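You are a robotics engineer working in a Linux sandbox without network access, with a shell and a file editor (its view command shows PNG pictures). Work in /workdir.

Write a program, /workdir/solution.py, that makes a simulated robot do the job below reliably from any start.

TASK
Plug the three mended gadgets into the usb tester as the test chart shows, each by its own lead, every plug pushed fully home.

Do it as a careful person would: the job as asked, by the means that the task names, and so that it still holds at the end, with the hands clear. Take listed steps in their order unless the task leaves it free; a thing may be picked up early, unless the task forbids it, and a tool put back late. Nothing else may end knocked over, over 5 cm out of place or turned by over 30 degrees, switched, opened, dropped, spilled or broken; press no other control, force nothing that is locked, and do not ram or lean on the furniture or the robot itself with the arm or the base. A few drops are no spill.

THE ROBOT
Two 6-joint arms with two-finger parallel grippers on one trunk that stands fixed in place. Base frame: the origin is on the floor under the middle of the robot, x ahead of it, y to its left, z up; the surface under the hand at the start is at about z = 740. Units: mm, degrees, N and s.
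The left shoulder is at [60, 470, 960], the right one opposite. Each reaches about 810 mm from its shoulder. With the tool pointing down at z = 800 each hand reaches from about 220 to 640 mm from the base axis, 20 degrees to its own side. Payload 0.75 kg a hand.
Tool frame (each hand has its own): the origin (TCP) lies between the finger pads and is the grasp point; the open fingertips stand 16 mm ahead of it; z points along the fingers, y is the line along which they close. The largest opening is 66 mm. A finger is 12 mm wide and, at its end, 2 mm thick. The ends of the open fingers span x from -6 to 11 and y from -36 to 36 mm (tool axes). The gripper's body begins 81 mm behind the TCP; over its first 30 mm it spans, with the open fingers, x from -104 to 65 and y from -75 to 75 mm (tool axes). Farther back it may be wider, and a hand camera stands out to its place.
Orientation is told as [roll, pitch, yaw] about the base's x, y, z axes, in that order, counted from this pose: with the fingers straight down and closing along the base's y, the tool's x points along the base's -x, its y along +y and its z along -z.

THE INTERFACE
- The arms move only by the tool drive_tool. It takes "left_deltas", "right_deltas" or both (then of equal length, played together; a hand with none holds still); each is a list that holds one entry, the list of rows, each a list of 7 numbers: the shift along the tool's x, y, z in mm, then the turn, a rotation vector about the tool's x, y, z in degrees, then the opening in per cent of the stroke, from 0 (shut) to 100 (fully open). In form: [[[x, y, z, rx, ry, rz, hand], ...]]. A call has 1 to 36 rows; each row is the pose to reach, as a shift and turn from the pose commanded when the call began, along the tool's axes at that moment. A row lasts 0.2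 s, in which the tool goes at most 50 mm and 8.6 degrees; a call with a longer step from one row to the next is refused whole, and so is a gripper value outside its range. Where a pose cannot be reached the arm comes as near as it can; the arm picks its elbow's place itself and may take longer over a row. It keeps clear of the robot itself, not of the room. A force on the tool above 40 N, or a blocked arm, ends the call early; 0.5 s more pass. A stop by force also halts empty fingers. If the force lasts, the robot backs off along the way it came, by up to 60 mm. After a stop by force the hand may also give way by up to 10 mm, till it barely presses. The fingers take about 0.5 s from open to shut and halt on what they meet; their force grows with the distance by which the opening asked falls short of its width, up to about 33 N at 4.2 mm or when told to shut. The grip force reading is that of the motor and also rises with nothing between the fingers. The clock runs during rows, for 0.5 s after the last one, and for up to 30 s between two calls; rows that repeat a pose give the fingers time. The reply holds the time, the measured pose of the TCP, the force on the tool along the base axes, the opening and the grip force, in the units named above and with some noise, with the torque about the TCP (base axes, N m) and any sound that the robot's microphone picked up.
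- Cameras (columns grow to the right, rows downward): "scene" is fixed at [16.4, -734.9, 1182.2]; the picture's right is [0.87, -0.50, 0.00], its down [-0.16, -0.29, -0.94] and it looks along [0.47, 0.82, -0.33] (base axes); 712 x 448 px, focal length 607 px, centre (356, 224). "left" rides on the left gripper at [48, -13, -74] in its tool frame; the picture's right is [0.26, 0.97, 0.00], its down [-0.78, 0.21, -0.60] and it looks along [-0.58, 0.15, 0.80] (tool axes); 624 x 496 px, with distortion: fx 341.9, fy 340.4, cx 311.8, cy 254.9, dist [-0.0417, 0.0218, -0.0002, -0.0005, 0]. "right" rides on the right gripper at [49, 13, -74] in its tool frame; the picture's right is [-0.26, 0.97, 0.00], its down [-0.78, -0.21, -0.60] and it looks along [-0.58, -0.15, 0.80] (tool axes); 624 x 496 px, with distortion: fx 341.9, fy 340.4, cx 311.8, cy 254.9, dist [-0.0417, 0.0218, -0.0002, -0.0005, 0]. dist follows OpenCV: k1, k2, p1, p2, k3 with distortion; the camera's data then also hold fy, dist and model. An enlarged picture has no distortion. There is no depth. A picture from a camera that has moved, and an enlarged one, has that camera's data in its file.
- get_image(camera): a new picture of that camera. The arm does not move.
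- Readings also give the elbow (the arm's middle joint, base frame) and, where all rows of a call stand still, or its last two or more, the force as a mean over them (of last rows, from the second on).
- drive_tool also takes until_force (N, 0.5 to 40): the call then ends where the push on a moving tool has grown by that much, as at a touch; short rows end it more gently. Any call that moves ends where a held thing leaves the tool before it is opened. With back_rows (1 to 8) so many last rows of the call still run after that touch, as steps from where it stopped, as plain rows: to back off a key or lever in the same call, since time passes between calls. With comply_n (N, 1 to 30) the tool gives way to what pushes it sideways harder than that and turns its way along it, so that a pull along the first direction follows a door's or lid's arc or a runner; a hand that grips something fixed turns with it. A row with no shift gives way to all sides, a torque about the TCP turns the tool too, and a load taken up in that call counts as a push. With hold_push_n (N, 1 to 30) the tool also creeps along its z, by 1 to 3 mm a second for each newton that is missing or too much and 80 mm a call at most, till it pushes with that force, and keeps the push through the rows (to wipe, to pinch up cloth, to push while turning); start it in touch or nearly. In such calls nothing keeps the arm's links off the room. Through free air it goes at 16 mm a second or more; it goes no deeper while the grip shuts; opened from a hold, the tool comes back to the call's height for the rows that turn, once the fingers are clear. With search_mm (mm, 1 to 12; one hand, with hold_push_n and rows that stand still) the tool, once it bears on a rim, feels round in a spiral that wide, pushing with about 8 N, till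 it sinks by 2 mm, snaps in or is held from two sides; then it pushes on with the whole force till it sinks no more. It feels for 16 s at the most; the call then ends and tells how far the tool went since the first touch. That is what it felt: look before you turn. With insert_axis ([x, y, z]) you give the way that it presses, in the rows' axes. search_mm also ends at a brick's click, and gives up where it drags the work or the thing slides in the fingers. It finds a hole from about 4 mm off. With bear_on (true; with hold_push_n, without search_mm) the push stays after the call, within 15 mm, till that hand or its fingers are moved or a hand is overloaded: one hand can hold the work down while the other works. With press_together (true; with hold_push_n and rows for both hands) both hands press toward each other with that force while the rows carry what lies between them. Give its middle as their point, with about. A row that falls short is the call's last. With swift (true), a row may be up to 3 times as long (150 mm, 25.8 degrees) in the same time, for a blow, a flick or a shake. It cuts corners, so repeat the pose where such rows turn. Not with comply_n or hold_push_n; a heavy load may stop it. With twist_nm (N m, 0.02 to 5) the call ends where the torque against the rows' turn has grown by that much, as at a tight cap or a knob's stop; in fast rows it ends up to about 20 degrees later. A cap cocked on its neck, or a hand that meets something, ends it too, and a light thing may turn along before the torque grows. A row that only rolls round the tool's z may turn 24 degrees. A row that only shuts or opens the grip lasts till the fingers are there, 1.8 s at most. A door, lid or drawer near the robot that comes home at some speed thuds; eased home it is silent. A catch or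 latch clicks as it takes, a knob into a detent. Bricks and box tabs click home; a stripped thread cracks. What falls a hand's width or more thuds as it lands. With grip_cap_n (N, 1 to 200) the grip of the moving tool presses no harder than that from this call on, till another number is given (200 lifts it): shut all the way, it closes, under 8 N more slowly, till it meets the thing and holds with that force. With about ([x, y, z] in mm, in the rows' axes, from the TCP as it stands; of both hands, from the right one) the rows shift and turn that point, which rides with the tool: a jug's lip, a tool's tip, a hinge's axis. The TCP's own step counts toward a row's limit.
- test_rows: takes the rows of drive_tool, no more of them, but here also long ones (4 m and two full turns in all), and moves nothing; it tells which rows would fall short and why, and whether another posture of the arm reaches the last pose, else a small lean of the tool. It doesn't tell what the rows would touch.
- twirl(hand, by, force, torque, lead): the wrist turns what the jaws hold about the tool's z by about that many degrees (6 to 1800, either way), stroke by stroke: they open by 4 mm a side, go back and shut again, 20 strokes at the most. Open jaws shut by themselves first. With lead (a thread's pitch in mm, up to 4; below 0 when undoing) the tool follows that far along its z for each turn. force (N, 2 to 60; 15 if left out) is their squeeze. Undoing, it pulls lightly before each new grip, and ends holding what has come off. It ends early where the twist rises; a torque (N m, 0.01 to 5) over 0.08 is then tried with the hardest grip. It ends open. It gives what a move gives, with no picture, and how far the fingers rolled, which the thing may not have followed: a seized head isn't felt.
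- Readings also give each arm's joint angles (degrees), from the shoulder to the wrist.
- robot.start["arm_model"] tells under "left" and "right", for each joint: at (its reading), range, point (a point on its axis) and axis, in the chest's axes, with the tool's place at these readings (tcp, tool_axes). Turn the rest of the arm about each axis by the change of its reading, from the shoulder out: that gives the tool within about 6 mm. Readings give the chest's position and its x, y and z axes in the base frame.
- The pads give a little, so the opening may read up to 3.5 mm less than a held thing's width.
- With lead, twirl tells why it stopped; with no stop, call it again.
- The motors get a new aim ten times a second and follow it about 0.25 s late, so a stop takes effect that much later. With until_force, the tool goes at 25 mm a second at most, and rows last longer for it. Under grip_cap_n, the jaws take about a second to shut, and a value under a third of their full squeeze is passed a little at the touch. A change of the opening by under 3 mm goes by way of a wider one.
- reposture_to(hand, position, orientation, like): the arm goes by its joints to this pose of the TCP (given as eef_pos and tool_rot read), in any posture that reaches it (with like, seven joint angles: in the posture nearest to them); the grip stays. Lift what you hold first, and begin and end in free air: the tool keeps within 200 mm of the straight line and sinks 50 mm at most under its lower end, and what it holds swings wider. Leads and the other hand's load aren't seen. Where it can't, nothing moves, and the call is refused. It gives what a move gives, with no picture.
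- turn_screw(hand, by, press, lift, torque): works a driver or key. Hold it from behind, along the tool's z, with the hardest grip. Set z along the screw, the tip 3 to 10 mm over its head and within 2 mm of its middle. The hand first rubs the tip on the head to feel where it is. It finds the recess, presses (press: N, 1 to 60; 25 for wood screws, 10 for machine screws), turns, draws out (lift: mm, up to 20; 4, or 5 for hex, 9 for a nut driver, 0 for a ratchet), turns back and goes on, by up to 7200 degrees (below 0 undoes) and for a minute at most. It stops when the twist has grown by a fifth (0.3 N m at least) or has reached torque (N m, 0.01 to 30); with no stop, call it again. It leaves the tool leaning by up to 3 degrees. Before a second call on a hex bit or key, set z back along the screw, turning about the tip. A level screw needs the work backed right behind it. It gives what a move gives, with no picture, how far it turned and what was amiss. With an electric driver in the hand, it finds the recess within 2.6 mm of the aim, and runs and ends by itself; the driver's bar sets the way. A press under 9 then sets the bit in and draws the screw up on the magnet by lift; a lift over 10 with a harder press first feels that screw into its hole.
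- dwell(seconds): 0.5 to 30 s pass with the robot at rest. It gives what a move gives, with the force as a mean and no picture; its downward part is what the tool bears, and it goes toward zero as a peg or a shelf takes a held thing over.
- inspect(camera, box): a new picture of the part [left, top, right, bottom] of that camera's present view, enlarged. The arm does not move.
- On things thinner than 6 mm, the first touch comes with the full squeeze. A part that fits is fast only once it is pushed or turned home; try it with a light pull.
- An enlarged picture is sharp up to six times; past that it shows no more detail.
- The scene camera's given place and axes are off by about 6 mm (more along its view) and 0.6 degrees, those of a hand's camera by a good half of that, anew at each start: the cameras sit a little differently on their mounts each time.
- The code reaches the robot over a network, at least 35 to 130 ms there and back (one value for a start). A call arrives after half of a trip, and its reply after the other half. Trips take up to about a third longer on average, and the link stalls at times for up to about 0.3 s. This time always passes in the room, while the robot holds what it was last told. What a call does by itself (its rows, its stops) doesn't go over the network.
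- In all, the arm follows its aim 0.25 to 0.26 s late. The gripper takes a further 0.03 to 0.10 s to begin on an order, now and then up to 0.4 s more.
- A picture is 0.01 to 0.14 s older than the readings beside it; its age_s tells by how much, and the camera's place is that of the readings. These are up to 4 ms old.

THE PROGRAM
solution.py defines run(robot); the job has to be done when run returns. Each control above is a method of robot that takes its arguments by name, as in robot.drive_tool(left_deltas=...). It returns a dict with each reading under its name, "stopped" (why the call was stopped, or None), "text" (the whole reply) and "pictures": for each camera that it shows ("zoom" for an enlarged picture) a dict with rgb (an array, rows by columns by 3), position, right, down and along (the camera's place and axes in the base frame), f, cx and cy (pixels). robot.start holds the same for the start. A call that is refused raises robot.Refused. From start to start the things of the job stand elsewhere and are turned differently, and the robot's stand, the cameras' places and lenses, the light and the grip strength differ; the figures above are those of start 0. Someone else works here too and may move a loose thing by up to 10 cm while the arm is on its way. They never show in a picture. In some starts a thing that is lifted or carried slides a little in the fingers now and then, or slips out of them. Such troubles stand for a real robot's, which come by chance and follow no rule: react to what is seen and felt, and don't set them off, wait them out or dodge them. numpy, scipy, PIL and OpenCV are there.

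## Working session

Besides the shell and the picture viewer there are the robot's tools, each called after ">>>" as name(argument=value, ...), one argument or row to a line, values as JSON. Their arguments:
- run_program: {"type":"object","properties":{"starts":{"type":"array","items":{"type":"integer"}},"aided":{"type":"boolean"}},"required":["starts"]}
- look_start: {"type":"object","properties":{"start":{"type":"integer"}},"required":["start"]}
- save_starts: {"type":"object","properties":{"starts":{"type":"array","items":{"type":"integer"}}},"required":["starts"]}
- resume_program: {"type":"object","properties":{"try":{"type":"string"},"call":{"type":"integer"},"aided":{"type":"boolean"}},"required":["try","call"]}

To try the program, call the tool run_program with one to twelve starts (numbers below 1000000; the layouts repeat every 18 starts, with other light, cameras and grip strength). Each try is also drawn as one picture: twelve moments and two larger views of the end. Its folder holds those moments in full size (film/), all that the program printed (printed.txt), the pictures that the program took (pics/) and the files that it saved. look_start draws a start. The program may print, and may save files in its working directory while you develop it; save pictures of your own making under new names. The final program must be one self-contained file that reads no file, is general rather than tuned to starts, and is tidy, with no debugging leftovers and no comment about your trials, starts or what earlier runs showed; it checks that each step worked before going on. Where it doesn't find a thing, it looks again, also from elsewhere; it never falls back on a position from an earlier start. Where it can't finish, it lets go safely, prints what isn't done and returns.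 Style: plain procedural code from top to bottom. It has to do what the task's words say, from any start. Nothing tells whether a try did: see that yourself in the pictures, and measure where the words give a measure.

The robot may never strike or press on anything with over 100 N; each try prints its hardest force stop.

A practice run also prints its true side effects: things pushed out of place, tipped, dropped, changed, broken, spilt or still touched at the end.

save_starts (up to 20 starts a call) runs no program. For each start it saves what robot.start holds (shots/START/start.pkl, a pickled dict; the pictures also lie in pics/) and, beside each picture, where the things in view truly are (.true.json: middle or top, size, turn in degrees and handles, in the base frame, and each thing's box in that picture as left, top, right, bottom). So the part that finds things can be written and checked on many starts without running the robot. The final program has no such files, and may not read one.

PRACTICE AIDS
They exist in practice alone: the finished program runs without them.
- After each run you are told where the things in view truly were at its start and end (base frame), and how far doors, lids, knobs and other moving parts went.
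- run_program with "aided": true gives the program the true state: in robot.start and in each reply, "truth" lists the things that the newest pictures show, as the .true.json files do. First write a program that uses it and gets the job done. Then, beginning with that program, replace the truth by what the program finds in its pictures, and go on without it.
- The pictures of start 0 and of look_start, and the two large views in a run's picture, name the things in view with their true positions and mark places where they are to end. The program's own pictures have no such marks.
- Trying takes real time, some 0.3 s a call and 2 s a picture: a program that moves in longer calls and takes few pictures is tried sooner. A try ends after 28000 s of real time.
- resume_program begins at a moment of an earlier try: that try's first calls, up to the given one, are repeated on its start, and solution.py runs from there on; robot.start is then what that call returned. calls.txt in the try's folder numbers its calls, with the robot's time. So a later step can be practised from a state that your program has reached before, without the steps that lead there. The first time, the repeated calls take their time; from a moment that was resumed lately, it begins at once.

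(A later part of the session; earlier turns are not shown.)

```bash
cd /workdir; cat src/e_*.py; sed -n 1,230p src/f_job.py
```

```text
# ---------------------------------------------------------------- choosing a grasp

def grasp_on(kind, pitch, backward=False):
    """The tool's pose in the plug's frame: fingers on the body's sides, leaning back, their ends just off the board."""
    cos, sin = np.cos(np.radians(pitch)), np.sin(np.radians(pitch))
    place = shift(5.5 - 3.3 * cos - 16.4 * sin, 0, 1.5 + 16.4 * cos + max(7.1 * sin, -3.3 * sin) - PLUGS[kind][1] / 2)
    return turn(yaw=180 * backward) @ place @ turn(pitch=-pitch) @ DOWN


def seat(socket):
    """The pose of a plug that is fully home."""
    return shift(FRONT - HALF_BODY, SOCKETS[socket][1], SOCKET_Z)


def hand_is_clear(T, gap, room):
    """Whether fingers, gripper body and camera stay off the devices and their cleats at this tool pose."""
    y = gap / 2
    finger = [(x, y + out * k, z) for x, out, z in ((7, 2, 16), (-3, 2, 16), (12, 12, -10), (-8, 12, -10),
                                                    (18, 20, -35), (-14, 20, -35), (29, 42, -60), (-18, 42, -60))
              for k in (0, 1)]
    body = [(x, y, -81) for x in (-104, -70, -35, 0, 35, 65) for y in (0, 25, 50, 75)] + [(82, 30, -66), (82, 0, -66)]
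    points = apply(T, np.vstack([finger + body, np.array(finger + body) * [1, -1, 1]]))[:, None]
    inside = ((points > WORK['low'] - room) & (points < WORK['high'] + room)).all(2)
    return not inside[:, WORK['material'] != BOARD].any()


def strain(hand, T, gap, room=4):
    """How awkward a tool pose is for an arm: 0 if it is easy, infinite if it can't be taken."""
    arm, distance = ARMS[hand], wrist_distance(hand, T)
    if distance > LONGEST_REACH + 8 - 2 * room or not hand_is_clear(T, gap, room):
        return np.inf
    angles = posture(hand, T)
    miss = difference(tool_at(hand, angles, arm['errors']), T)
    if norm(miss) > 1 or min(angles[4], *(angles - arm['range'][0]), *(arm['range'][1] - angles)) < room:
        return np.inf
    return max(0, distance - 545) / 10 + max(0, 20 - angles[4]) / 5


def direct_grasp(socket, P):
    """The hand and the grasp with which a plug that lies at P goes straight into its socket, or None."""
    kind, best = SOCKETS[socket][2], (np.inf, None)
    for hand in HANDS:
        for pitch in (30, 35, 25, 40, 20):
            G = grasp_on(kind, pitch)
            cost = abs(pitch - 30) / 6 + strain(hand, seat(socket) @ G, PLUGS[kind][0])
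            if cost < best[0]:
                best = min(best, (cost + strain(hand, P @ G, OPEN) / 2, (hand, G)), key=lambda option: option[0])
    return best[1]


def socket_grasp(socket):
    """The hand and the grasp for a plug that sticks in its socket."""
    grasp = direct_grasp(socket, seat(socket))
    if grasp is None:
        raise Trouble(f'no hand reaches {socket}')
    return grasp


def crowding(view, P):
    """How much of the place that a plug at P and the fingers round it need is seen to be other than bare board."""
    points = apply(view['board'] @ P, [(x, y, -4) for x in range(-10, 31, 4) for y in range(-20, 21, 4)])
    pixels = project(view, points)
    return (sample(view['free'], pixels) * (1 - sample(view['materials'][..., BOARD], pixels)) + 0.04 *
            (1 - sample(view['free'], pixels))).mean()


def relay(view, colour, socket, P):
    """A hand, a grasp and a place to move a plug to, so that it can be plugged in from there; or None."""
    kind = SOCKETS[socket][2]
    others = [T[:3, 3] for name, T in WORLD['plugs'].items() if name != (colour, kind)]
    far_end = [T[:3, 3] for name, T in WORLD['plugs'].items() if name[0] == colour and name[1] != kind]
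    slack = [max(300, norm(apply(P, [-24, 0, 0]) - end)) for end in far_end]
    places = [lying(kind, x, y, yaw) for x in (-140, -115, -90, -65, -40) for y in range(-220, 221, 20)
              for yaw in (-90, -45, 0, 45, 90)]
    places = [Q for Q in places if norm(Q[:2, 3] - P[:2, 3]) > 15 and all(norm(Q[:3, 3] - o) > 45 for o in others)
              and all(norm(apply(Q, [-24, 0, 0]) - end) <= length for end, length in zip(far_end, slack))]
    places.sort(key=lambda Q: norm(Q[:2, 3] - P[:2, 3]) + abs(heading(inv(P) @ Q)) + 1250 * crowding(view, Q))
    grasps = [(strain(hand, P @ G, OPEN) + abs(pitch - 25) / 15 + 2 * backward + abs(along), hand, G)
              for hand in HANDS for backward in (False, True) for pitch in (30, 15, 0, -15) for along in (0, -8, 8)
              for G in [shift(along) @ grasp_on(kind, pitch, backward)]]
    grasps = sorted((g for g in grasps if np.isfinite(g[0])), key=lambda g: g[0])
    for spare in (25, 10):
        takers = [hand for hand in HANDS if wrist_distance(hand, seat(socket) @ grasp_on(kind, 40)) < LONGEST_REACH]
        for _, hand, G in grasps:
            roll = posture(hand, P @ G)[5]
            for Q in places:
                near = min(wrist_distance(taker, Q @ grasp_on(kind, 30)) for taker in takers) if takers else np.inf
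                if max(near, wrist_distance(hand, Q @ G)) < LONGEST_REACH - spare \
                        and np.isfinite(strain(hand, Q @ G, OPEN)) and abs(posture(hand, Q @ G)[5] - roll) < 200 \
                        and direct_grasp(socket, Q):
                    return hand, G, Q
    return None


# ---------------------------------------------------------------- steps of the job

def parking(hand):
    return shift(300, 380 * SIDE[hand], 1000) @ DOWN


def park(robot, hand):
    goal = inv(WORLD['board']) @ parking(hand)
    if norm(where(hand)[:3, 3] - goal[:3, 3]) > 30:
        move(robot, hand, [shift(z=max(0, 130 - where(hand)[2, 3])) @ where(hand), goal], opening=66)


def go_to(robot, hand, goals, **options):
    """Parks the other hand, then takes this one over the things and through these poses."""
    park(robot, HANDS[hand == 'left'])
    rise = shift(z=max(0, 110 - where(hand)[2, 3])) @ where(hand)
    return move(robot, hand, ([rise] if where(hand)[2, 3] < 95 else []) + goals, **options)


def hides(view, front, back):
    """Whether a plug at one point of the board frame covers another point in the view."""
    eye = inv(view['board'])[:3, 3]
    return norm(np.cross(unit(back - eye), front - eye)) < 18


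def look_down(robot, x, y, height=130):
    """Looks at a place on the board with the nearer hand, aslant if it is far, and notes the loose plugs in view."""
    goal = shift(x, y, height) @ DOWN
    hand = min(HANDS, key=lambda h: wrist_distance(h, goal))
    axis = unit(np.cross([0, 0, 1], apply(inv(WORLD['board']), ARMS[hand]['points'][1]) - goal[:3, 3]))
    for lean in range(3, 36, 3):
        if wrist_distance(hand, goal) > 560:
            goal = shift(x, y) @ twist(np.r_[0, 0, 0, lean * axis]) @ shift(z=height) @ DOWN
    go_to(robot, hand, [goal], opening=66, rest=1)
    view = look(robot, hand)
    if ARMS[hand]['mount share'] < 0.8:
        calibrate_mount(hand, view)
        note('  mount', hand, view['fingers']['share'], ARMS[hand]['mount'][:3, 3] - ARMS[hand]['given mount'][:3, 3])  #DEV
    view['plugs'] = {}
    for colour, sockets in CHART.items():
        seated = [seat(s)[:3, 3] for s in sockets if s in WORLD['done']]
        kinds = [SOCKETS[s][2] for s in sockets if s not in WORLD['done']]
        for score, kind, P in plugs_in_view(view, colour, kinds) if kinds else []:
            note('  saw', colour, kind, float(score), brief(P), check(robot, colour, kind))  #DEV
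            if (colour, kind) not in view['plugs'] and not any(hides(view, point, P[:3, 3]) for point in seated):
                view['plugs'][colour, kind] = (score, P)
                if score > 0.62:
                    WORLD['plugs'][colour, kind] = P
    return view


def survey(robot):
    """Finds the board, with the hands' cameras if the scene camera doesn't show it, and the plugs on it."""
    if not find_board(robot.start['pictures']['scene']) \
            and not any(find_board(take_picture(robot, camera)) for camera in ('scene', *HANDS)):
        for hand in HANDS:
            drive(robot, hand, [parking(hand)], rest=2)
        if not any(find_board(take_picture(robot, camera)) for camera in ('scene', *HANDS)):
            raise Trouble("the work board isn't to be seen")
    for hand in HANDS:
        locate_hand(hand, hand_view(hand, take_picture(robot, hand)))
    for y in (150, -150):
        try:
            look_down(robot, -90, y, 150)
        except Trouble as trouble:
            print(trouble)


def find_plug(robot, colour, kind):
    """Looks for a loose plug, first where it was last seen, then all over the board. Gives the view and its pose."""
    spots = [(x, y) for x in (-50, -125, 15) for y in (170, -170, 0)]
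    if (colour, kind) in WORLD['plugs']:
        last = WORLD['plugs'][colour, kind][:2, 3]
        spots = [last] + sorted(spots, key=lambda spot: norm(spot - last))
    best = (0, None, None)
    for count, spot in enumerate(spots):
        for _ in range(2):
            view = look_down(robot, *spot)
            if (colour, kind) not in view['plugs']:
                break
            score, P = view['plugs'][colour, kind]
            far, spot = norm(P[:2, 3] - spot) > 40, P[:2, 3]
            best = max(best, (score - 0.15 * far, P, view), key=lambda option: option[0])
            if not far:
                break
        if best[0] > 0.62 - 0.03 * count:
            WORLD['plugs'][colour, kind] = best[1]
            return best[2], best[1]
    raise Trouble(f"the {colour} {kind} plug isn't to be seen")


def check_hold(hand, kind):
    if not -2.8 < ARMS[hand]['gap'] - PLUGS[kind][0] < 0.8:
        raise Trouble(f"the {hand} hand doesn't hold the plug")


def see_held(robot, hand, colour, kind, held, also=()):
    """Looks closely at the held plug and at further points. Gives the plug's pose in the tool frame and the view."""
    check_hold(hand, kind)
    view = look(robot, hand)
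    close = look_closely(robot, hand, view, [*apply(where(hand) @ held, [(-25, 0, -3), (23, 0, 3)]), *also])
    seen = held_plug(view, close, hand, colour, kind, held)
    note('  held', ARMS[hand]['gap'], round(close['held']['share'], 2), 'slip', brief(inv(held) @ ARMS[hand]['mount'] @ close['held']['pose']))  #DEV
    if seen is None:
        raise Trouble(f"the {colour} {kind} plug doesn't sit right in the fingers")
    return seen, close


def lower_onto(robot, hand, goal, sideways=2.2):
    """Lowers the open fingers to a grasp, again and again till they are where they should be. Gives what is left."""
    bias = np.zeros(6)
    for _ in range(5):
        approach(robot, hand, goal, (0, 0, 14), bias, 5)
        miss = difference(where(hand), goal)
        note('  down', miss)  #DEV
        if abs(miss[2]) < 1.2 and norm(miss[:2]) < 2.2 and abs(miss[1]) < sideways:
            break
        bias = np.clip(bias - 0.7 * miss, -9, 9)
    return miss


def hover(robot, hand, goal):
    """Brings the open fingers to just above a grasp."""
    go_to(robot, hand, [shift(z=90) @ goal, shift(z=50) @ goal], opening=OPEN)
    move(robot, hand, [shift(z=22) @ goal], speed=10, rest=2)
    miss = difference(where(hand), shift(z=22) @ goal)
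    if norm(miss[:3]) > 20 or norm(miss[3:]) > 10:
        raise Trouble(f"the {hand} hand doesn't get over the plug")


def pick_up(robot, hand, colour, kind, P, G):
    """Grips a plug that lies flat and free at P. Gives its pose in the tool frame."""
    WORLD['awkward'].add((colour, kind))
    hover(robot, hand, P @ G)
    view = look(robot, hand)
    score, P = best_plug(view, colour, colour_map(view, colour), kind, around(P, range(-6, 7, 2), range(-12, 13, 4)))
    note('  close', float(score), P is not None and brief(P), check(robot, colour, kind))  #DEV
    if score < 0.4:
        raise Trouble(f"the {colour} {kind} plug doesn't lie as it was seen")
    if lead_beside(view, colour, kind, P):
        raise Trouble(f'another lead lies against the {colour} {kind} plug')
    miss = lower_onto(robot, hand, lying(kind, *P[:2, 3], heading(P)) @ G)
    grip(robot, hand, 0)
    held = see_held(robot, hand, colour, kind, inv(G) @ shift((G @ inv(where(hand)) @ P)[0, 3], 0, -miss[2]))[0]
    WORLD['awkward'].discard((colour, kind))
    return held


def carry(robot, hand, kind, held, goals):
    """Lifts the held plug and takes it over the other leads through these poses of the plug."""
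    now = where(hand) @ held
    over = [shift(min(0, -30 - T[0, 3]), 0, CARRY_Z - T[2, 3]) @ T for T in (now @ shift(-8), goals[0])]
    move(robot, hand, [T @ inv(held) for T in over + goals], speed=20)
    check_hold(hand, kind)
    look(robot, hand)


def let_go(robot, hand):
    grip(robot, hand, OPEN)
    move(robot, hand, [where(hand) @ shift(z=-12), shift(-10, 0, 45) @ where(hand)], speed=12)


def put_down(robot, hand, kind, held, Q):
    """Lays the held plug on the board at the pose Q."""
    carry(robot, hand, kind, held, [shift(z=25) @ Q])
    move(robot, hand, [Q @ inv(held)], speed=5, rest=2)
    let_go(robot, hand)


def force_on(hand, reading):
    """The force on the tool along the board's axes."""
    return np.dot(reading.get(hand + '_mean force', reading[hand + '_contact_force']), WORLD['board'][:3, :3])


def push_on(robot, hand, kind, force):
    """Pushes one step farther toward the devices, a short one near the end. Gives the new force."""
    check_hold(hand, kind)
    step = WORLD['board'][:3, 0] * (1.3 if WORLD['snapped'] or norm(force) > HARDEST_PUSH - 5 else 2.5)
    return force_on(hand, drive(robot, hand, [shift(*step) @ ARMS[hand]['command']], speed=1.3, rest=2))


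def push_home(robot, hand, kind, tip, friction):
    """Pushes till the plug slides off, won't go on or snaps in, and after a snap on to its stop."""
    begin, force = (where(hand) @ tip)[:3, 3], friction
    for _ in range(18):
        at = (where(hand) @ tip)[:3, 3]
        depth, aside = at[0] - FRONT - PLAY, norm(at[1:] - begin[1:])
        note('  push', at, round(friction[0] - force[0], 1), WORLD['snapped'] and 'snap', round(norm(force)))  #DEV
        if WORLD['snapped'] or friction[0] - force[0] > np.clip(9 + 3 * depth, 9, 20) or norm(force) > HARDEST_PUSH \
                or depth > PLUGS[kind][2] + 6 or aside > 3 + max(depth, 0):
            break
        force = push_on(robot, hand, kind, force)
    at_snap = force
    for _ in range(6):
        if WORLD['snapped'] and at_snap[0] - force[0] < 4 and norm(force) < HARDEST_PUSH - 2:
            force = push_on(robot, hand, kind, force)
            note('  more', (where(hand) @ tip)[:3, 3], round(friction[0] - force[0], 1), round(norm(force)))  #DEV
    relax(robot, hand)


def face_socket(robot, hand, colour, socket, held, bias):
    """Holds the plug before its socket and looks at both, from farther back and aside if the mouth is hidden.

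    Gives the plug's pose in the tool frame, the mouth's pose and the bias that the arm needs here.
    """
    kind = SOCKETS[socket][2]
    for back, aside, lower in ((15, 0, 0), (18, 4, 1.5), (21, 8, 3), (21, 1, 4)):
        goal = shift(-PLUGS[kind][2] - back, -SIDE[hand] * aside, -lower) @ seat(socket) @ inv(held)
        for _ in range(3):
            approach(robot, hand, goal, (-15, 0, 0), bias, 3)
            miss = difference(where(hand), goal)
            bias = bias - miss
            if norm(miss[1:3]) < 2:
                break
        held, close = see_held(robot, hand, colour, kind, held, apply(seat(socket), [(HALF_BODY, 0, 4)]))
        note('  reach', wrist_distance(hand, seat(socket) @ inv(held)), hand_is_clear(seat(socket) @ inv(held), PLUGS[kind][0], 0.5), posture(hand, seat(socket) @ inv(held)), brief(inv(held) @ DOWN), ARMS[hand]['errors'])  #DEV
        if np.isinf(strain(hand, seat(socket) @ inv(held), PLUGS[kind][0], room=0.5)):
            raise Trouble(f"the {colour} {kind} plug can't go home as it sits in the fingers")
        mouth = socket_in_view(close, socket)
        note('  standoff', socket, 'mouth', (inv(close['board']) @ close['hole']['pose'])[:3, 3] - seat(socket)[:3, 3] - [14, 0, 0], round(close['hole']['share'], 2), 'bias', bias, 'step', aside)  #DEV
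        if mouth is not None:
            return held, mouth, bias
    raise Trouble("the socket's mouth isn't to be seen")


def plug_in(robot, hand, colour, socket, held):
    """Aims the held plug at its socket by the hand's camera, feels for the mouth and pushes the plug home.
```

```bash
cd /workdir; sed -n 230,441p src/f_job.py; cat dev/faults5.py; cat dev/hook.py
```

```text
    A push makes the tip slide down and toward the other arm, so it's aimed a little above and beside the mouth.
    """
    kind, bias = SOCKETS[socket][2], np.zeros(6)
    carry(robot, hand, kind, held, [seat(socket) @ shift(-PLUGS[kind][2] - 34)])
    for beside, above in ((0.5, 0.4), (0.8, 0.4), (0.5, 1.1), (0.5, -0.3), (-0.1, 0.4)):
        held, mouth, bias = face_socket(robot, hand, colour, socket, held, bias)
        tip, aim = held @ shift(HALF_BODY + PLUGS[kind][2]), shift(0, SIDE[hand] * beside, above) @ mouth
        for _ in range(6):
            reading = approach(robot, hand, shift(3) @ aim @ inv(tip), (-16, 0, 0), bias, 3)
            check_hold(hand, kind)
            look(robot, hand)
            miss = difference(where(hand) @ tip, aim)
            note('  poke', difference(where(hand) @ tip, mouth), force_on(hand, reading).round())  #DEV
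            if WORLD['snapped'] or miss[0] > 3.5 or abs(miss[1:3]).max() < 0.7:
                break
            bias[1:] -= 0.7 * miss[1:]
        push_home(robot, hand, kind, tip, force_on(hand, reading))
        if WORLD['snapped']:
            return
    raise Trouble(f"the {colour} {kind} plug doesn't go into its socket")


def check_socket(robot, colour, socket):
    """Looks at a socket, which no longer counts as done if it's empty. Gives the pose of the plug in it, or None."""
    hand, G = socket_grasp(socket)
    above = shift(-40, 0, 45) @ seat(socket) @ G
    if norm(difference(where(hand), above)) < 50:
        move(robot, hand, [above], opening=OPEN, rest=1)
    else:
        go_to(robot, hand, [shift(z=30) @ above, above], opening=OPEN, rest=1)
    view = look(robot, hand)
    score, P = plug_in_socket(view, colour, socket)
    if score < 0.6:
        close = look_closely(robot, hand, view, apply(seat(socket), [(HALF_BODY, 0, 0)]))
        empty = socket_in_view(close, socket, 0.75) is not None
        note('  empty?', socket, round(close['hole']['share'], 2))  #DEV
        if empty or score < 0.3 and WORLD['latched'] < len(WORLD['done']):
            WORLD['done'].discard(socket)
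            return None
    return P if score > 0.3 else None


def press_home(robot, socket, P):
    """Grips a plug that sticks in its socket at P, which turns it straight, and pushes it on."""
    kind, (hand, G) = SOCKETS[socket][2], socket_grasp(socket)
    tip = shift(HALF_BODY + PLUGS[kind][2])
    straight = shift(P[0, 3], (P @ tip)[1, 3], P[2, 3])
    goal = straight @ G
    move(robot, hand, [shift(z=25) @ goal], speed=15)
    lower_onto(robot, hand, goal, sideways=0.8)
    friction = force_on(hand, grip(robot, hand, 0)) - [4, 0, 0]
    push_home(robot, hand, kind, inv(where(hand)) @ straight @ tip, friction)


def free_hands(robot, lay_down=True):
    """Opens a hand that is shut. A plug that it holds is first laid down, well clear of the devices."""
    for hand in HANDS:
        if ARMS[hand]['opening'] == 0:
            tool = where(hand)
            if lay_down and ARMS[hand]['gap'] > 3 and tool[2, 3] > 28:
                back = shift(min(0, -50 - tool[0, 3])) @ tool
                move(robot, hand, [back, shift(z=21 - tool[2, 3]) @ back], speed=10, rest=2)
            let_go(robot, hand)


def lay_flat(robot, colour, socket):
    """Moves a plug to bare board that may lie on or against a lead, or on its side.

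    Its height comes from several views, and the fingers stay above any lead that lies on the board.
    """
    kind = SOCKETS[socket][2]
    view, P = find_plug(robot, colour, kind)
    eyes, points = [inv(view['board'])[:3, 3]], [P[:3, 3]]
    for step in ((20, 70), (20, -70), (-45, 0)):
        other = look_down(robot, *P[:2, 3] + step)
        if (colour, kind) in other['plugs'] and norm(other['plugs'][colour, kind][1][:3, 3] - P[:3, 3]) < 25:
            eyes.append(inv(other['board'])[:3, 3])
            points.append(other['plugs'][colour, kind][1][:3, 3])
    x, y, z = meeting_point(eyes, points) if len(eyes) > 1 else P[:3, 3]
    P = shift(z=np.clip(z - PLUGS[kind][1] / 2, 3.5, 30)) @ lying(kind, x, y, heading(P))
    plan = relay(view, colour, socket, P)
    note('LAY FLAT', colour, kind, len(eyes), brief(P), check(robot, colour, kind), plan and (plan[0], brief(plan[1] @ DOWN), brief(plan[2])))  #DEV
    if plan:
        hand, G, Q = plan
        hover(robot, hand, P @ G)
        look(robot, hand)
        lower_onto(robot, hand, P @ G)
        grip(robot, hand, 0)
        note('  gap', ARMS[hand]['gap'])  #DEV
        if not 7 < ARMS[hand]['gap'] < PLUGS[kind][0] + 3:
            raise Trouble(f"the {hand} hand doesn't hold the plug")
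        move(robot, hand, [shift(z=CARRY_Z - T[2, 3]) @ T @ G for T in (P, Q)] + [shift(z=12) @ Q @ G], speed=20)
        let_go(robot, hand)
        WORLD['plugs'][colour, kind] = Q


def fetch(robot, colour, socket):
    """Takes a loose plug to its socket, by way of a better place on the board if no hand can do it in one go."""
    kind = SOCKETS[socket][2]
    if (colour, kind) in WORLD['awkward']:
        WORLD['awkward'].discard((colour, kind))
        lay_flat(robot, colour, socket)
    for _ in range(3):
        view, P = find_plug(robot, colour, kind)
        P = lying(kind, *P[:2, 3], heading(P))
        direct = direct_grasp(socket, P)
        if direct:
            hand, G = direct
            note('DIRECT', colour, socket, hand, brief(G @ DOWN)[4], wrist_distance(hand, P @ G), wrist_distance(hand, seat(socket) @ G))  #DEV
            held = pick_up(robot, hand, colour, kind, P, G)
            WORLD['tried'].add(socket)
            return plug_in(robot, hand, colour, socket, held)
        plan = relay(view, colour, socket, P)
        if not plan:
            break
        hand, G, Q = plan
        note('RELAY', colour, socket, hand, brief(G @ DOWN), brief(Q))  #DEV
        put_down(robot, hand, kind, pick_up(robot, hand, colour, kind, P, G), Q)
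        WORLD['plugs'][colour, kind] = Q
    raise Trouble(f'no hand gets the {colour} {kind} plug to its socket')


def connect(robot, colour, socket):
    """Gets a lead's plug home in a socket, beginning anew after each trouble."""
    for _ in range(5):
        WORLD['snapped'] = False
        try:
            free_hands(robot)
            sticking = check_socket(robot, colour, socket) if socket in WORLD['tried'] else None
            if sticking is None:
                fetch(robot, colour, socket)
            else:
                press_home(robot, socket, sticking)
        except Trouble as trouble:
            print(f'{colour} lead to {socket}: {trouble}')
            note('TROUBLE', trouble)  #DEV
        if WORLD['snapped']:
            WORLD['done'].add(socket)
            WORLD['plugs'][colour, SOCKETS[socket][2]] = seat(socket)
            note('DONE', colour, socket, robot.last['t'])  #DEV
            return free_hands(robot, lay_down=False)


def recheck(robot, colour, socket, loose):
    """Looks at a plug that was home. Pushes it again if it may be loose, and lightly if it sits askew."""
    for pushes_left in (2, 1, 0):
        P = check_socket(robot, colour, socket)
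        note('RECHECK', socket, loose, P is not None and round(heading(P), 1), check(robot, colour, SOCKETS[socket][2]))  #DEV
        if P is None or not loose and abs(heading(P)) < 3:
            return
        if not pushes_left:
            raise Trouble(f'the plug still sits {abs(heading(P)):.0f} degrees askew')
        WORLD['snapped'], loose = not loose, False
        press_home(robot, socket, P)
        free_hands(robot, lay_down=False)


def check_all(robot):
    """Checks each socket. If more plugs were heard to come loose than are missing, pushes them till all is well."""
    for loose in (False, True):
        for colour, socket in sorted(ENDS, key=lambda end: -SOCKETS[end[1]][1]):
            if socket in WORLD['done'] and not (loose and WORLD['latched'] >= len(WORLD['done'])):
                try:
                    recheck(robot, colour, socket, loose)
                except Trouble as trouble:
                    print(f'checking {socket}: {trouble}')
                    note('TROUBLE', trouble)  #DEV
                    free_hands(robot, lay_down=False)


def connect_all(robot):
    """Connects the leads as the chart shows, checks them and connects again what isn't home."""
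    for _ in range(4):
        try:
            for colour, socket in ENDS:
                if socket not in WORLD['done']:
                    connect(robot, colour, socket)
            free_hands(robot)
            check_all(robot)
            if len(WORLD['done']) == len(ENDS):
                return
        except Trouble as trouble:
            print(trouble)


def clear_hands(robot):
    """Lets go of everything and parks both hands, going on if an arm is stopped on its way."""
    for _ in range(3):
        try:
            free_hands(robot)
            for hand in HANDS:
                park(robot, hand)
            return
        except (Trouble, robot.Refused) as trouble:
            print(trouble)


def run(robot):
    set_up_arms(robot.start)
    WORLD.update(plugs={}, awkward=set(), tried=set(), done=set(), snapped=False, latched=0)
    try:
        survey(robot)
        connect_all(robot)
    except (Trouble, robot.Refused) as trouble:
        print(trouble)
    if 'board' in WORLD:
        clear_hands(robot)
    missing = [f'{colour} lead to {s}' for colour, s in ENDS if s not in WORLD['done']]
    if not missing and WORLD['latched'] < len(ENDS):
        missing = ['a plug was heard to come loose and not to latch again']
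    print('Not done: ' + ', '.join(missing) if missing else 'All six plugs are home.')

# ---- development: lets plugs fall over leads that are already plugged in
_carry = carry
DROP = {'rng': None, 'count': {}}
def carry(robot, hand, kind, held, goals):
    if DROP['rng'] is None: DROP['rng'] = np.random.default_rng(int(abs(robot.start['left_eef_pos'][0] * 10 + robot.start['right_eef_pos'][1] * 1000)))
    rng = DROP['rng']
    target = min(SOCKETS, key=lambda s: abs(SOCKETS[s][1] - goals[0][1, 3]))
    limit = {'port C': 3, 'port A': 2, 'battery': 1}.get(target, 0)
    if abs(goals[0][2, 3] - SOCKET_Z) < 1 and DROP['count'].get(target, 0) < limit:
        DROP['count'][target] = DROP['count'].get(target, 0) + 1
        for _ in range(50):
            y = {'port C': [62, 62, -105], 'port A': [62, 62, 10], 'battery': [-105]}[target]
            y = rng.choice(y); side = 1 if target == 'port A' else -1
            yaw = rng.uniform(0, 70) * (1 if target != 'port A' else -1) * (1 if y > 0 or target == 'battery' else 0.3)
            T = shift(rng.uniform(-50, 5), y + rng.uniform(-8, 8), rng.uniform(45, 60)) @ turn(yaw=yaw) @ shift(rng.uniform(-5, 18))
            if np.isfinite(strain(hand, T @ inv(held), 30)): break
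        else:
            return _carry(robot, hand, kind, held, goals)
        _carry(robot, hand, kind, held, [T])
        note('FAULT', target, brief(T))
        drive(robot, hand, [], ARMS[hand]['gap'] + 8, rest=6); drive(robot, hand, [], 0, rest=4)
        raise Trouble('fake slip')
    return _carry(robot, hand, kind, held, goals)


# ---- development hooks
import pickle, time, copy, traceback
np.set_printoptions(suppress=True, linewidth=220, precision=2)
LOG = []
_f = open('log.txt', 'w')
def note(*a):
    print(f'[{len(LOG)}]', *[round(x, 2) if isinstance(x, float) else x for x in a], file=_f, flush=True)
def state():
    return copy.deepcopy({'arms': ARMS, 'world': {k: v for k, v in WORLD.items()}})
class Proxy:
    def __init__(s, robot): s.robot = robot; s.start = robot.start; s.Refused = robot.Refused; s.truth = robot.start.get('truth'); s.last = robot.start; s.B = None
    def __getattr__(s, name):
        def call(**kw):
            before = state()
            r = getattr(s.robot, name)(**kw)
            q = dict(r); q['pictures'] = {k: {a: b for a, b in p.items() if a != 'rgb'} for k, p in r.get('pictures', {}).items()}
            LOG.append((name, kw, q, before))
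            if r.get('truth'): s.truth = r['truth']
            if 'left_eef_pos' in r: s.last = r
            if r.get('stopped') or r.get('heard', 'snap') != 'snap': note('TEXT', r.get('stopped'), r.get('heard'))
            return r
        return call
def dump(robot):
    pickle.dump({'start': robot.start, 'log': LOG}, open('log.pkl', 'wb'))
def true_thing(robot, name):
    t = [t for t in robot.truth if t['name'] == name]
    return t[0] if t else None
def true_board(robot):
    b = [t for t in robot.start['truth'] if t['name'] == 'brown work board'][0]
    return shift(*b['centre'][:2], 752) @ turn(yaw=b['yaw'] + 90)
def brief(T):
    return np.r_[T[:3, 3], Rotation.from_matrix(T[:3, :3]).as_euler('xyz', degrees=True)]
def status(robot, hand, goal=None, tag=''):
    r = robot.last
    note(tag, 'at', brief(where(hand) @ DOWN), 'miss', difference(where(hand), goal) if goal is not None else '', 'F', r[hand + '_contact_force'], 'gap', r[hand + '_finger_gap'], r[hand + '_finger_force'], 't', r['t'])
def zoom_at(robot, hand, view, point, z):
    u, v = project(view, np.array(point))
    w, h = 312 / z, 248 / z
    u, v = np.clip(u, w, 624 - w), np.clip(v, h, 496 - h)
    return make_view(robot.inspect(camera=hand, box=[int(u - w), int(v - h), int(u + w), int(v + h)])['pictures']['zoom'])
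def check(robot, colour, kind):
    t = true_thing(robot, f'{colour} {kind} plug') if robot.truth else None
    if not t: return ''
    b = true_thing(robot, 'brown work board')
    if b: robot.B = shift(*b['centre'][:2], 752) @ turn(yaw=b['yaw'] + 90)
    return f"truth {apply(inv(robot.B), t['centre']).round(0)} {(t['yaw'] + 90 - heading(robot.B) + 180) % 360 - 180:.0f} tilt {t['tilt']} {t['foot_top_z']}"
def dev_zoom(robot, hand, view, held):
    if ZOOMS: zoom_at(robot, hand, view, apply(inv(ARMS[hand]['mount']) @ held, [0, 0, 0]), 3)
ZOOMS = False
trial = run
def run(robot):
    robot = Proxy(robot); t0 = time.time(); c0 = time.process_time()
    try: trial(robot)
    except Exception: note(traceback.format_exc()); print(traceback.format_exc())
    note('END', robot.last['t'], time.time() - t0, time.process_time() - c0)
    dump(robot)
```

```bash
cd /workdir; cp dev/clean_3.py solution.py; ls runs/033_start162; cat runs/033_start162/printed.txt | head -50; grep -v -E 'look (left|right)|push|poke|more|reach|down|standoff' runs/033_start162/log.txt | cut -c1-200 | head -120
```

```text
calls.txt
film
film.png
log.pkl
log.txt
pics
printed.txt
solution.py
orange lead to battery: fake slip
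orange lead to port C: fake slip
orange lead to port C: fake slip
orange lead to port C: fake slip
orange lead to port C: another lead lies against the orange usb plug
white lead to port A: fake slip
white lead to port A: fake slip
white lead to port A: the left arm was stopped in row 1 (left hand): the force on the tool passed its limit at 40 N (the readings are from after the stop); the commanded pose is now the measured one
checking port C: the right camera doesn't make out the board
black lead to port B: no hand gets the black usb plug to its socket
black lead to port B: no hand gets the black usb plug to its socket
black lead to port B: no hand gets the black usb plug to its socket
black lead to port B: no hand gets the black usb plug to its socket
black lead to port B: no hand gets the black usb plug to its socket
orange lead to battery: the socket's mouth isn't to be seen
orange lead to battery: the socket's mouth isn't to be seen
orange lead to battery: the socket's mouth isn't to be seen
orange lead to battery: the socket's mouth isn't to be seen
orange lead to battery: the socket's mouth isn't to be seen
white lead to night light: the left hand doesn't hold the plug
white lead to night light: the left camera doesn't make out the board
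white lead to night light: the left camera doesn't make out the board
white lead to night light: the left camera doesn't make out the board
white lead to night light: the left camera doesn't make out the board
checking port A: the left camera doesn't make out the board
black lead to port B: no hand gets the black usb plug to its socket
black lead to port B: no hand gets the black usb plug to its socket
black lead to port B: the black usb plug doesn't lie as it was seen
orange lead to battery: the socket's mouth isn't to be seen
orange lead to battery: the socket's mouth isn't to be seen
orange lead to battery: the socket's mouth isn't to be seen
orange lead to battery: the socket's mouth isn't to be seen
orange lead to battery: the socket's mouth isn't to be seen
white lead to night light: the left hand doesn't get over the plug
white lead to night light: the left hand doesn't hold the plug
white lead to night light: no hand gets the white small plug to its socket
white lead to night light: no hand gets the white small plug to its socket
white lead to night light: the white small plug doesn't lie as it was seen
orange lead to battery: the socket's mouth isn't to be seen
orange lead to battery: the socket's mouth isn't to be seen
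orange lead to battery: the socket's mouth isn't to be seen
orange lead to battery: the socket's mouth isn't to be seen
orange lead to battery: the socket's mouth isn't to be seen
white lead to night light: the left arm was stopped in row 6 (left hand): the force on the tool passed its limit at 42 N (the readings are from after the stop); the commanded pose is now the measured one
white lead to night light: the left camera doesn't make out the board
white lead to night light: the left camera doesn't make out the board
white lead to night light: the left camera doesn't make out the board
white lead to night light: the left camera doesn't make out the board
checking port A: the left camera doesn't make out the board
Not done: orange lead to battery, white lead to night light
[5]   mount left 0.79742503 [ 0.28 -2.17  0.82]
[5]   saw black usb 0.78 [-36.24 206.95   5.52   0.     0.01  89.74] truth [-34. 207.   5.] 90 tilt 90 [752.0, 763.0]
[5]   saw orange usb 0.78 [-86.34 202.06   5.47  -0.04   0.08  89.85] truth [-84. 202.   5.] 90 tilt 90 [752.0, 763.0]
[5]   saw white small 0.91 [-136.58  217.09    5.03   -0.     -0.     90.08] truth [-134.  215.    5.] 90 tilt 90 [752.0, 762.0]
[8]   mount right 0.93414897 [-4.48  1.42  5.89]
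[8]   saw black round 0.73 [ -36.  -186.8    6.     0.    -0.   -89.7] truth [ -35. -186.    6.] -90 tilt 90 [752.0, 764.0]
[8]   saw orange small 0.74 [ -86.26 -222.43    4.98    0.01    0.08  -90.11] truth [ -86. -221.    5.] -90 tilt 90 [752.0, 762.0]
[8]   saw white usb 0.83 [-136.44 -177.47    5.61    0.     -0.06  -90.21] truth [-136. -177.    5.] -90 tilt 90 [752.0, 763.0]
[10]   saw black round 0.77 [ -36.15 -186.68    6.     -0.09   -0.02  -89.89] truth [ -35. -186.    6.] -90 tilt 90 [752.0, 764.0]
[10]   saw orange small 0.83 [ -86.28 -221.46    5.03    0.02   -0.06  -90.14] truth [ -86. -221.    5.] -90 tilt 90 [752.0, 762.0]
[10] DIRECT black zapper right -30.0 528.23 491.26
[13]   close 0.7 [ -36.05 -186.91    5.91    0.15    0.31  -90.04] truth [ -35. -186.    6.] -90 tilt 90 [752.0, 764.0]
[17]   held 11.1 0.22 slip [-0.11 -0.35 -0.17 -0.01 -0.48 -0.  ]
[22]   held 11.1 0.23 slip [-0.17 -0.18  0.14  0.35  0.31 -0.55]
[32] DONE black zapper 59.1
[37]   mount left 0.76059365 [ 0.28 -2.17  0.82]
[37]   saw black usb 0.83 [-35.81 206.82   5.48   0.03  -0.03  90.25] truth [-34. 207.   5.] 90 tilt 90 [752.0, 763.0]
[37]   saw orange small 0.58 [-84.52 201.74   4.99  -0.04   0.02  89.51] truth [ -86. -221.    5.] -90 tilt 90 [752.0, 762.0]
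[37] DIRECT black port B left -30.0 571.1 581.82
[40]   close 0.81 [-35.66 207.42   5.3   -0.02   0.13  90.04] truth [-34. 207.   5.] 90 tilt 90 [752.0, 763.0]
[45]   held 14.8 0.31 slip [-0.06  0.76 -1.17 -0.26 -1.03 -0.13]
[50]   held 14.8 0.27 slip [-1.48 -0.23  0.99  0.25  0.74  0.83]
[62] DONE black port B 118.5
[67]   saw orange small 0.78 [ -86.7  -221.78    4.97    0.03   -0.05  -90.28] truth [ -86. -221.    5.] -90 tilt 90 [752.0, 762.0]
[67] DIRECT orange battery right -30.0 467.56 423.76
[70]   close 0.6 [ -86.8  -221.91    4.98   -0.06   -0.31  -90.28] truth [ -86. -221.    5.] -90 tilt 90 [752.0, 762.0]
[75]   held 12.0 0.28 slip [-0.92 -0.11  1.27  0.33 -0.78  0.75]
[77] FAULT battery [  -7.67 -103.74   49.23    0.      0.      5.11]
[79] TROUBLE fake slip
[83]   in socket battery 0.0 False
[84]   empty? battery 0.98
[88]   saw orange small 0.88 [  -1.94 -134.56    4.94    0.16    0.06   -0.39] truth [  -3. -135.    5.] -1 tilt 90 [752.0, 762.0]
[90]   saw orange small 0.87 [  -2.53 -134.95    4.95   -0.23   -0.06   -1.  ] truth [  -3. -135.    5.] -1 tilt 90 [752.0, 762.0]
[90] DIRECT orange battery right -30.0 439.97 423.76
[93]   close 0.79 [  -2.01 -135.05    4.76   -0.41   -0.22   -1.36] truth [  -3. -135.    5.] -1 tilt 90 [752.0, 762.0]
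[97]   held 11.7 0.29 slip [-0.14 -0.22  0.39 -0.12 -1.81 -0.6 ]
[103]   held 11.7 0.26 slip [ 0.34 -0.01 -0.35  0.03 -1.69  0.51]
[118] DONE orange battery 220.3
[123]   mount left 0.9371502 [ 0.3  -2.19  0.7 ]
[123]   saw orange usb 0.77 [-91.04 129.55   5.46  -0.11   0.01  88.71] truth [-90. 131.   5.] 89 tilt 90 [752.0, 763.0]
[123]   saw white small 0.86 [-136.85  216.8     5.04    0.03   -0.02   90.19] truth [-135.  215.    5.] 90 tilt 90 [752.0, 762.0]
[125]   saw orange usb 0.83 [-91.04 131.06   5.44  -0.09  -0.03  88.85] truth [-90. 131.   5.] 89 tilt 90 [752.0, 763.0]
[125]   saw white small 0.87 [-137.03  217.16    5.05   -0.02   -0.06   89.97] truth [-135.  215.    5.] 90 tilt 90 [752.0, 762.0]
[125] DIRECT orange port C right -40.0 542.6 552.09
[129]   close 0.78 [-91.05 131.31   5.37   0.09  -0.01  88.86] truth [-90. 131.   5.] 89 tilt 90 [752.0, 763.0]
[133]   held 15.0 0.23 slip [-0.48 -0.15  0.52  0.12  0.41  0.43]
[135] FAULT port C [-22.17  74.52  50.14   0.     0.    51.85]
[137] TROUBLE fake slip
[141]   in socket port C 0.0 False
[142]   empty? port C 0.96
[145]   saw white small 0.86 [-137.03  217.3     5.04   -0.01   -0.01   89.97] truth [-135.  215.    5.] 90 tilt 90 [752.0, 762.0]
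[147]   saw white small 0.9 [-136.84  217.24    5.02    0.05   -0.02   89.78] truth [-135.  215.    5.] 90 tilt 90 [752.0, 762.0]
[149]   saw orange usb 0.77 [-23.26  89.98   5.47  -0.02  -0.02  42.34] truth [-22.  89.   5.] 42 tilt 90 [752.0, 763.0]
[151]   saw orange usb 0.78 [-23.21  90.17   5.45  -0.04   0.05  42.08] truth [-22.  89.   5.] 42 tilt 90 [752.0, 763.0]
[151] DIRECT orange port C right -35.0 540.7 561.42
[155]   close 0.81 [-22.94  90.48   5.44  -0.01   0.08  41.71] truth [-22.  89.   5.] 42 tilt 90 [752.0, 763.0]
[159]   held 15.1 0.24 slip [-1.7   0.04  1.18  0.4   1.4  -0.34]
[161] FAULT port C [10.13 62.2  47.72  0.    0.   41.29]
[163] TROUBLE fake slip
[167]   in socket port C 0.0 False
[168]   empty? port C 0.98
[171]   saw orange usb 0.87 [-21.07  93.02   5.49  -0.04  -0.05  47.15] truth [-21.  92.   7.] 45 tilt 84 [751.0, 767.0]
[171] DIRECT orange port C right -35.0 542.86 561.42
[175]   close 0.81 [-20.17  94.53   5.37   0.65   1.86  46.12] truth [-21.  92.   7.] 45 tilt 84 [751.0, 767.0]
[179]   held 14.7 0.25 slip [-3.25 -0.06  1.28  0.57  2.02  1.18]
[181] FAULT port C [-24.57  62.51  58.56   0.     0.    29.78]
[183] TROUBLE fake slip
[187]   in socket port C 0.0 False
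[188]   empty? port C 0.98
[191]   saw orange usb 0.84 [-20.62  79.88   5.48  -0.04   0.01  35.2 ] truth [-21.  79.   7.] 34 tilt 86 [751.0, 766.0]
[191] DIRECT orange port C right -40.0 524.27 552.09
[195]   close 0.73 [-20.16  80.49   5.35   0.14   0.8   34.52] truth [-21.  79.   6.] 34 tilt 88 [752.0, 764.0]
[195] TROUBLE another lead lies against the orange usb plug
[197]   in socket port C 0.0 False
[198]   empty? port C 0.98
[201]   saw orange usb 0.79 [-20.94  79.92   5.47  -0.04  -0.04  35.3 ] truth [-21.  79.   6.] 35 tilt 88 [752.0, 765.0]
[203]   saw orange usb 0.46 [ -25.69   76.33    5.48    0.06   -0.02 -146.06] truth [-21.  79.   6.] 35 tilt 88 [752.0, 765.0]
[206]   saw orange usb 0.49 [ -21.27   79.99    5.51   -0.06   -0.01 -144.37] truth [-21.  79.   6.] 35 tilt 88 [752.0, 765.0]
[209]   saw orange usb 0.77 [-20.63  80.03   5.46  -0.01  -0.03  35.96] truth [-21.  79.   6.] 35 tilt 88 [752.0, 765.0]
[209] LAY FLAT orange usb 4 [-24.09  79.04  11.15   0.     0.    35.3 ] truth [-21.  79.   6.] 35 tilt 88 [752.0, 765.0] ('right', array([ -5.56,   0.  ,  13.75,   0.  , -30.  ,   0.  ]), array([-40. 
[216]   gap 14.7
[221]   saw orange usb 0.76 [-41.29  22.79   5.45  -0.05   0.    40.42] truth [-41.  23.   6.] 40 tilt 89 [752.0, 764.0]
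[221] DIRECT orange port C right -30.0 492.62 571.8
[224]   close 0.8 [-41.02  23.14   5.44   0.14   0.43  40.24] truth [-41.  23.   6.] 40 tilt 89 [752.0, 764.0]
[232]   held 14.8 0.26 slip [-1.9  -0.02  0.89  0.07  0.91  0.8 ]
[237]   held 14.8 0.32 slip [ 0.49 -0.19 -0.41  0.29 -0.62 -0.1 ]
[252] DONE orange port C 532.9
[257]   saw white small 0.84 [-137.02  216.82    5.01    0.     -0.02   90.11] truth [-135.  215.    5.] 90 tilt 90 [752.0, 762.0]
[257] DIRECT white night light left -30.0 499.25 462.86
[260]   close 0.8 [-137.22  216.79    5.2    -0.16   -0.16   90.19] truth [-135.  215.    5.] 90 tilt 90 [752.0, 762.0]
[264]   held 11.9 0.34 slip [-2.26  0.22  0.69 -0.11  0.12  0.18]
[269]   held 11.9 0.31 slip [ 0.03 -0.03  0.    0.03 -0.04  0.11]
[289] DONE white night light 608.5
[294]   saw white usb 0.8 [-134.89  -87.64    5.51   -0.1    -0.04  -98.  ] truth [-134.  -88.    5.] -98 tilt 90 [752.0, 763.0]
[296]   saw white usb 0.76 [-134.84  -88.08    5.51    0.02   -0.05  -97.89] truth [-134.  -88.    5.] -98 tilt 90 [752.0, 763.0]
[296] DIRECT white port A left -35.0 575.8 531.25
[300]   close 0.69 [-135.01  -87.74    5.65   -0.12   -0.22  -97.99] truth [-134.  -88.    5.] -98 tilt 90 [752.0, 763.0]
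[305]   held 14.8 0.29 slip [ 0.27  0.2  -0.11 -0.05 -0.21 -0.22]
[307] FAULT port A [-41.67  50.56  52.84   0.     0.   -64.47]
[309] TROUBLE fake slip
[313]   in socket port A 0.0 False
[314]   empty? port A 0.98
[321]   saw white usb 0.69 [-44.9   39.77   5.51  -0.04  -0.09 145.89] truth [-46.  41.   9.] -35 tilt 90 [752.0, 769.0]
[323]   saw white usb 0.84 [-46.46  40.01   5.58  -0.19   0.05 -35.93] truth [-46.  41.   9.] -35 tilt 90 [752.0, 769.0]
[323] DIRECT white port A left -30.0 509.67 541.73
[327]   close 0.55 [-45.18  39.33   5.61  -0.01   0.33 -33.92] truth [-46.  41.   9.] -35 tilt 90 [752.0, 769.0]
[331]   held 15.3 0.26 slip [-2.13  0.41  3.89 -0.36  1.93 -0.4 ]
[333] FAULT port A [  0.67  54.19  54.68   0.     0.   -16.32]
[335] TROUBLE fake slip
[339]   in socket port A 0.0 False
[340]   empty? port A 0.98
[343]   saw white usb 0.82 [  2.32  39.63   5.48  -0.05   0.18 -26.68] truth [ 2. 40.  7.] -25 tilt 84 [751.0, 767.0]
[345]   saw white usb 0.83 [  2.05  39.62   5.55  -0.09  -0.02 -27.07] truth [ 2. 40.  7.] -25 tilt 84 [751.0, 767.0]
[345] DIRECT white port A left -30.0 544.87 541.73
[349]   close 0.82 [  1.31  39.1    5.64   0.08   1.08 -24.58] truth [ 2. 40.  6.] -25 tilt 87 [752.0, 765.0]
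[351] TEXT None pop
[355] TEXT stopped in row 1 (left hand): the force on the tool passed its limit at 40 N (the readings are from after the stop); the commanded pose is now the measured one pop, pop
[355] TROUBLE the left arm was stopped in row 1 (left hand): the force on the tool passed its limit at 40 N (the readings are from after the stop); the commanded pose is now the measured one
[359]   in socket port A 0.0 False
[360]   empty? port A 0.98
```

```bash
cd /workdir; grep -n -A14 -F '[345] DIRECT' runs/033_start162/log.txt | cut -c1-220; python3 dev/pic.py runs/033_start162 343 345 349; cat dev/pic.py; ls runs/033_start162/pics | wc -l
```

```text
293:[345] DIRECT white port A left -30.0 544.87 541.73
294-[349]   look left 0.42 130 jump 1.3
295-[349]   close 0.82 [  1.31  39.1    5.64   0.08   1.08 -24.58] truth [ 2. 40.  6.] -25 tilt 87 [752.0, 765.0]
296-[350]   down [ 5.42 -1.49  9.79 -0.68 -0.69  0.03]
297-[351] TEXT None pop
298-[351]   down [-1.47 -0.69 -1.69  0.22  0.54  0.14]
299-[352]   down [-1.62 -0.46 -1.64  0.01 -0.11 -0.17]
300-[353]   down [-2.04 -0.39 -1.54  0.29  0.08 -0.05]
301-[354]   down [-1.92 -1.72 -1.83  0.05 -0.03 -0.05]
302-[355] TEXT stopped in row 1 (left hand): the force on the tool passed its limit at 40 N (the readings are from after the stop); the commanded pose is now the measured one pop, pop
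303-[355] TROUBLE the left arm was stopped in row 1 (left hand): the force on the tool passed its limit at 40 N (the readings are from after the stop); the commanded pose is now the measured one
304-[359]   look left 0.39 141 jump 4.7
305-[359]   in socket port A 0.0 False
306-[360]   empty? port A 0.98
307-[363]   look right 0.37 171 jump 3.4
import sys,pickle,glob
# pic.py RUN n... -> picture files of these log entries (the last picture at or before each)
run=sys.argv[1]; L=pickle.load(open(f'runs/{run}/log.pkl','rb'))['log']
fs=sorted(f for f in glob.glob(f'runs/{run}/pics/*.png') if '/000_' not in f)
idx=[n for n,e in enumerate(L) if e[0] in('get_image','inspect')]
for n in map(int,sys.argv[2:]): print(fs[max(k for k,i in enumerate(idx) if i<n)])
1142Traceback (most recent call last):
  File "/workdir/dev/pic.py", line 3, in <module>
    run=sys.argv[1]; L=pickle.load(open(f'runs/{run}/log.pkl','rb'))['log']
                                   ~~~~^^^^^^^^^^^^^^^^^^^^^^^^^^^^
FileNotFoundError: [Errno 2] No such file or directory: 'runs/runs/033_start162/log.pkl'
```

```bash
cd /workdir; for n in 161 163 164; do echo == $n; cat runs/033_start$n/printed.txt | cut -c1-150| uniq -c | head -40; done
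```

```text
== 161
      1 orange lead to battery: fake slip
      1 orange lead to port C: fake slip
      1 orange lead to port C: another lead lies against the orange usb plug
      1 orange lead to port C: the right arm was stopped in row 11 (right hand): the held thing left the tool; the commanded pose is now the measured one
      1 orange lead to port C: fake slip
      1 orange lead to port C: the orange usb plug doesn't lie as it was seen
      1 white lead to port A: another lead lies against the white usb plug
      2 white lead to port A: fake slip
      2 white lead to port A: the left hand doesn't hold the plug
      1 orange lead to port C: another lead lies against the orange usb plug
      1 orange lead to port C: fake slip
      2 orange lead to port C: another lead lies against the orange usb plug
      1 white lead to port A: another lead lies against the white usb plug
      1 white lead to port A: the white usb plug doesn't lie as it was seen
      3 white lead to port A: the left hand doesn't hold the plug
      1 black lead to port B: the black usb plug doesn't lie as it was seen
      5 white lead to port A: the left hand doesn't hold the plug
      1 white lead to port A: the white usb plug doesn't lie as it was seen
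      1 white lead to port A: the left hand doesn't hold the plug
      1 white lead to port A: the white usb plug doesn't lie as it was seen
      1 white lead to port A: the left hand doesn't hold the plug
      1 white lead to port A: the white usb plug doesn't lie as it was seen
      1 Not done: white lead to port A
== 163
      1 orange lead to battery: fake slip
      1 orange lead to battery: the orange small plug doesn't lie as it was seen
      1 orange lead to battery: the right hand doesn't hold the plug
      1 orange lead to battery: another lead lies against the orange small plug
      1 orange lead to battery: the right hand doesn't hold the plug
      1 orange lead to port C: fake slip
      1 orange lead to port C: another lead lies against the orange usb plug
      2 orange lead to port C: fake slip
      1 orange lead to port C: the orange usb plug doesn't lie as it was seen
      1 white lead to port A: the left hand doesn't hold the plug
      2 white lead to port A: another lead lies against the white usb plug
      1 white lead to port A: the left arm was stopped in row 1 (left hand): the force on the tool passed its limit at 40 N (the readings are from after the s
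      1 white lead to port A: another lead lies against the white usb plug
      1 black lead to zapper: the socket's mouth isn't to be seen
      1 black lead to zapper: another lead lies against the black round plug
      1 black lead to zapper: the socket's mouth isn't to be seen
      1 black lead to zapper: another lead lies against the black round plug
      1 black lead to zapper: the socket's mouth isn't to be seen
      1 orange lead to battery: another lead lies against the orange small plug
      1 white lead to port A: the right arm was stopped in row 1 (right hand): the force on the tool passed its limit at 40 N (the readings are from after the
      1 white lead to port A: another lead lies against the white usb plug
      3 white lead to port A: the left hand doesn't hold the plug
      5 black lead to zapper: the socket's mouth isn't to be seen
      2 white lead to port A: the left hand doesn't hold the plug
      1 white lead to port A: fake slip
      2 white lead to port A: the left hand doesn't hold the plug
      5 black lead to zapper: the socket's mouth isn't to be seen
      1 white lead to port A: the left arm was stopped in row 9 (left hand): the held thing left the tool; the commanded pose is now the measured one
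      4 white lead to port A: the left hand doesn't hold the plug
      1 Not done: black lead to zapper, white lead to port A
== 164
      1 orange lead to battery: fake slip
      1 orange lead to port C: fake slip
      1 orange lead to port C: another lead lies against the orange usb plug
      1 orange lead to port C: fake slip
      1 orange lead to port C: another lead lies against the orange usb plug
      1 orange lead to port C: fake slip
      1 white lead to port A: fake slip
      2 white lead to port A: the white usb plug doesn't sit right in the fingers
      1 white lead to port A: fake slip
      1 white lead to port A: the left hand doesn't hold the plug
      1 white lead to port A: the right hand doesn't hold the plug
      1 white lead to port A: another lead lies against the white usb plug
      1 white lead to port A: the right arm was stopped in row 11 (right hand): the held thing left the tool; the commanded pose is now the measured one
      2 white lead to port A: the white usb plug doesn't lie as it was seen
      3 white lead to port A: the left hand doesn't hold the plug
      1 white lead to port A: the white usb plug doesn't lie as it was seen
      3 white lead to port A: the left hand doesn't hold the plug
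      1 white lead to port A: another lead lies against the white usb plug
      1 white lead to port A: the left hand doesn't hold the plug
      1 white lead to port A: another lead lies against the white usb plug
      1 Not done: white lead to port A
```

```bash
cd /workdir; cat dev/mont.py; python3 dev/mont.py v/a.png 2 1.0 $(python3 dev/pic.py 033_start162 343 345 349 359)
```

```text
import sys,cv2,numpy as np
# mont.py out cols [scale] files...  (hand pictures turned upright)
def mont(ims,cols,labels=None):
    H=max(i.shape[0] for i in ims); W=max(i.shape[1] for i in ims)
    rows=(len(ims)+cols-1)//cols
    out=np.zeros((rows*H,cols*W,3),np.uint8)
    for k,i in enumerate(ims):
        i=np.ascontiguousarray(i)
        if labels: cv2.putText(i,labels[k],(4,16),0,0.5,(0,255,0),1,cv2.LINE_AA)
        out[k//cols*H:k//cols*H+i.shape[0],k%cols*W:k%cols*W+i.shape[1]]=i
    return out
if __name__=='__main__':
    out,cols,sc=sys.argv[1],int(sys.argv[2]),float(sys.argv[3]); fs=sys.argv[4:]
    ims=[]
    for f in fs:
        i=cv2.imread(f)
        if 'scene' not in f and 'film' not in f: i=i[::-1,::-1]
        ims.append(cv2.resize(i,None,fx=sc,fy=sc,interpolation=cv2.INTER_AREA))
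    cv2.imwrite(out,mont(ims,cols,[f.split('/')[-1][:-4] for f in fs]))
```

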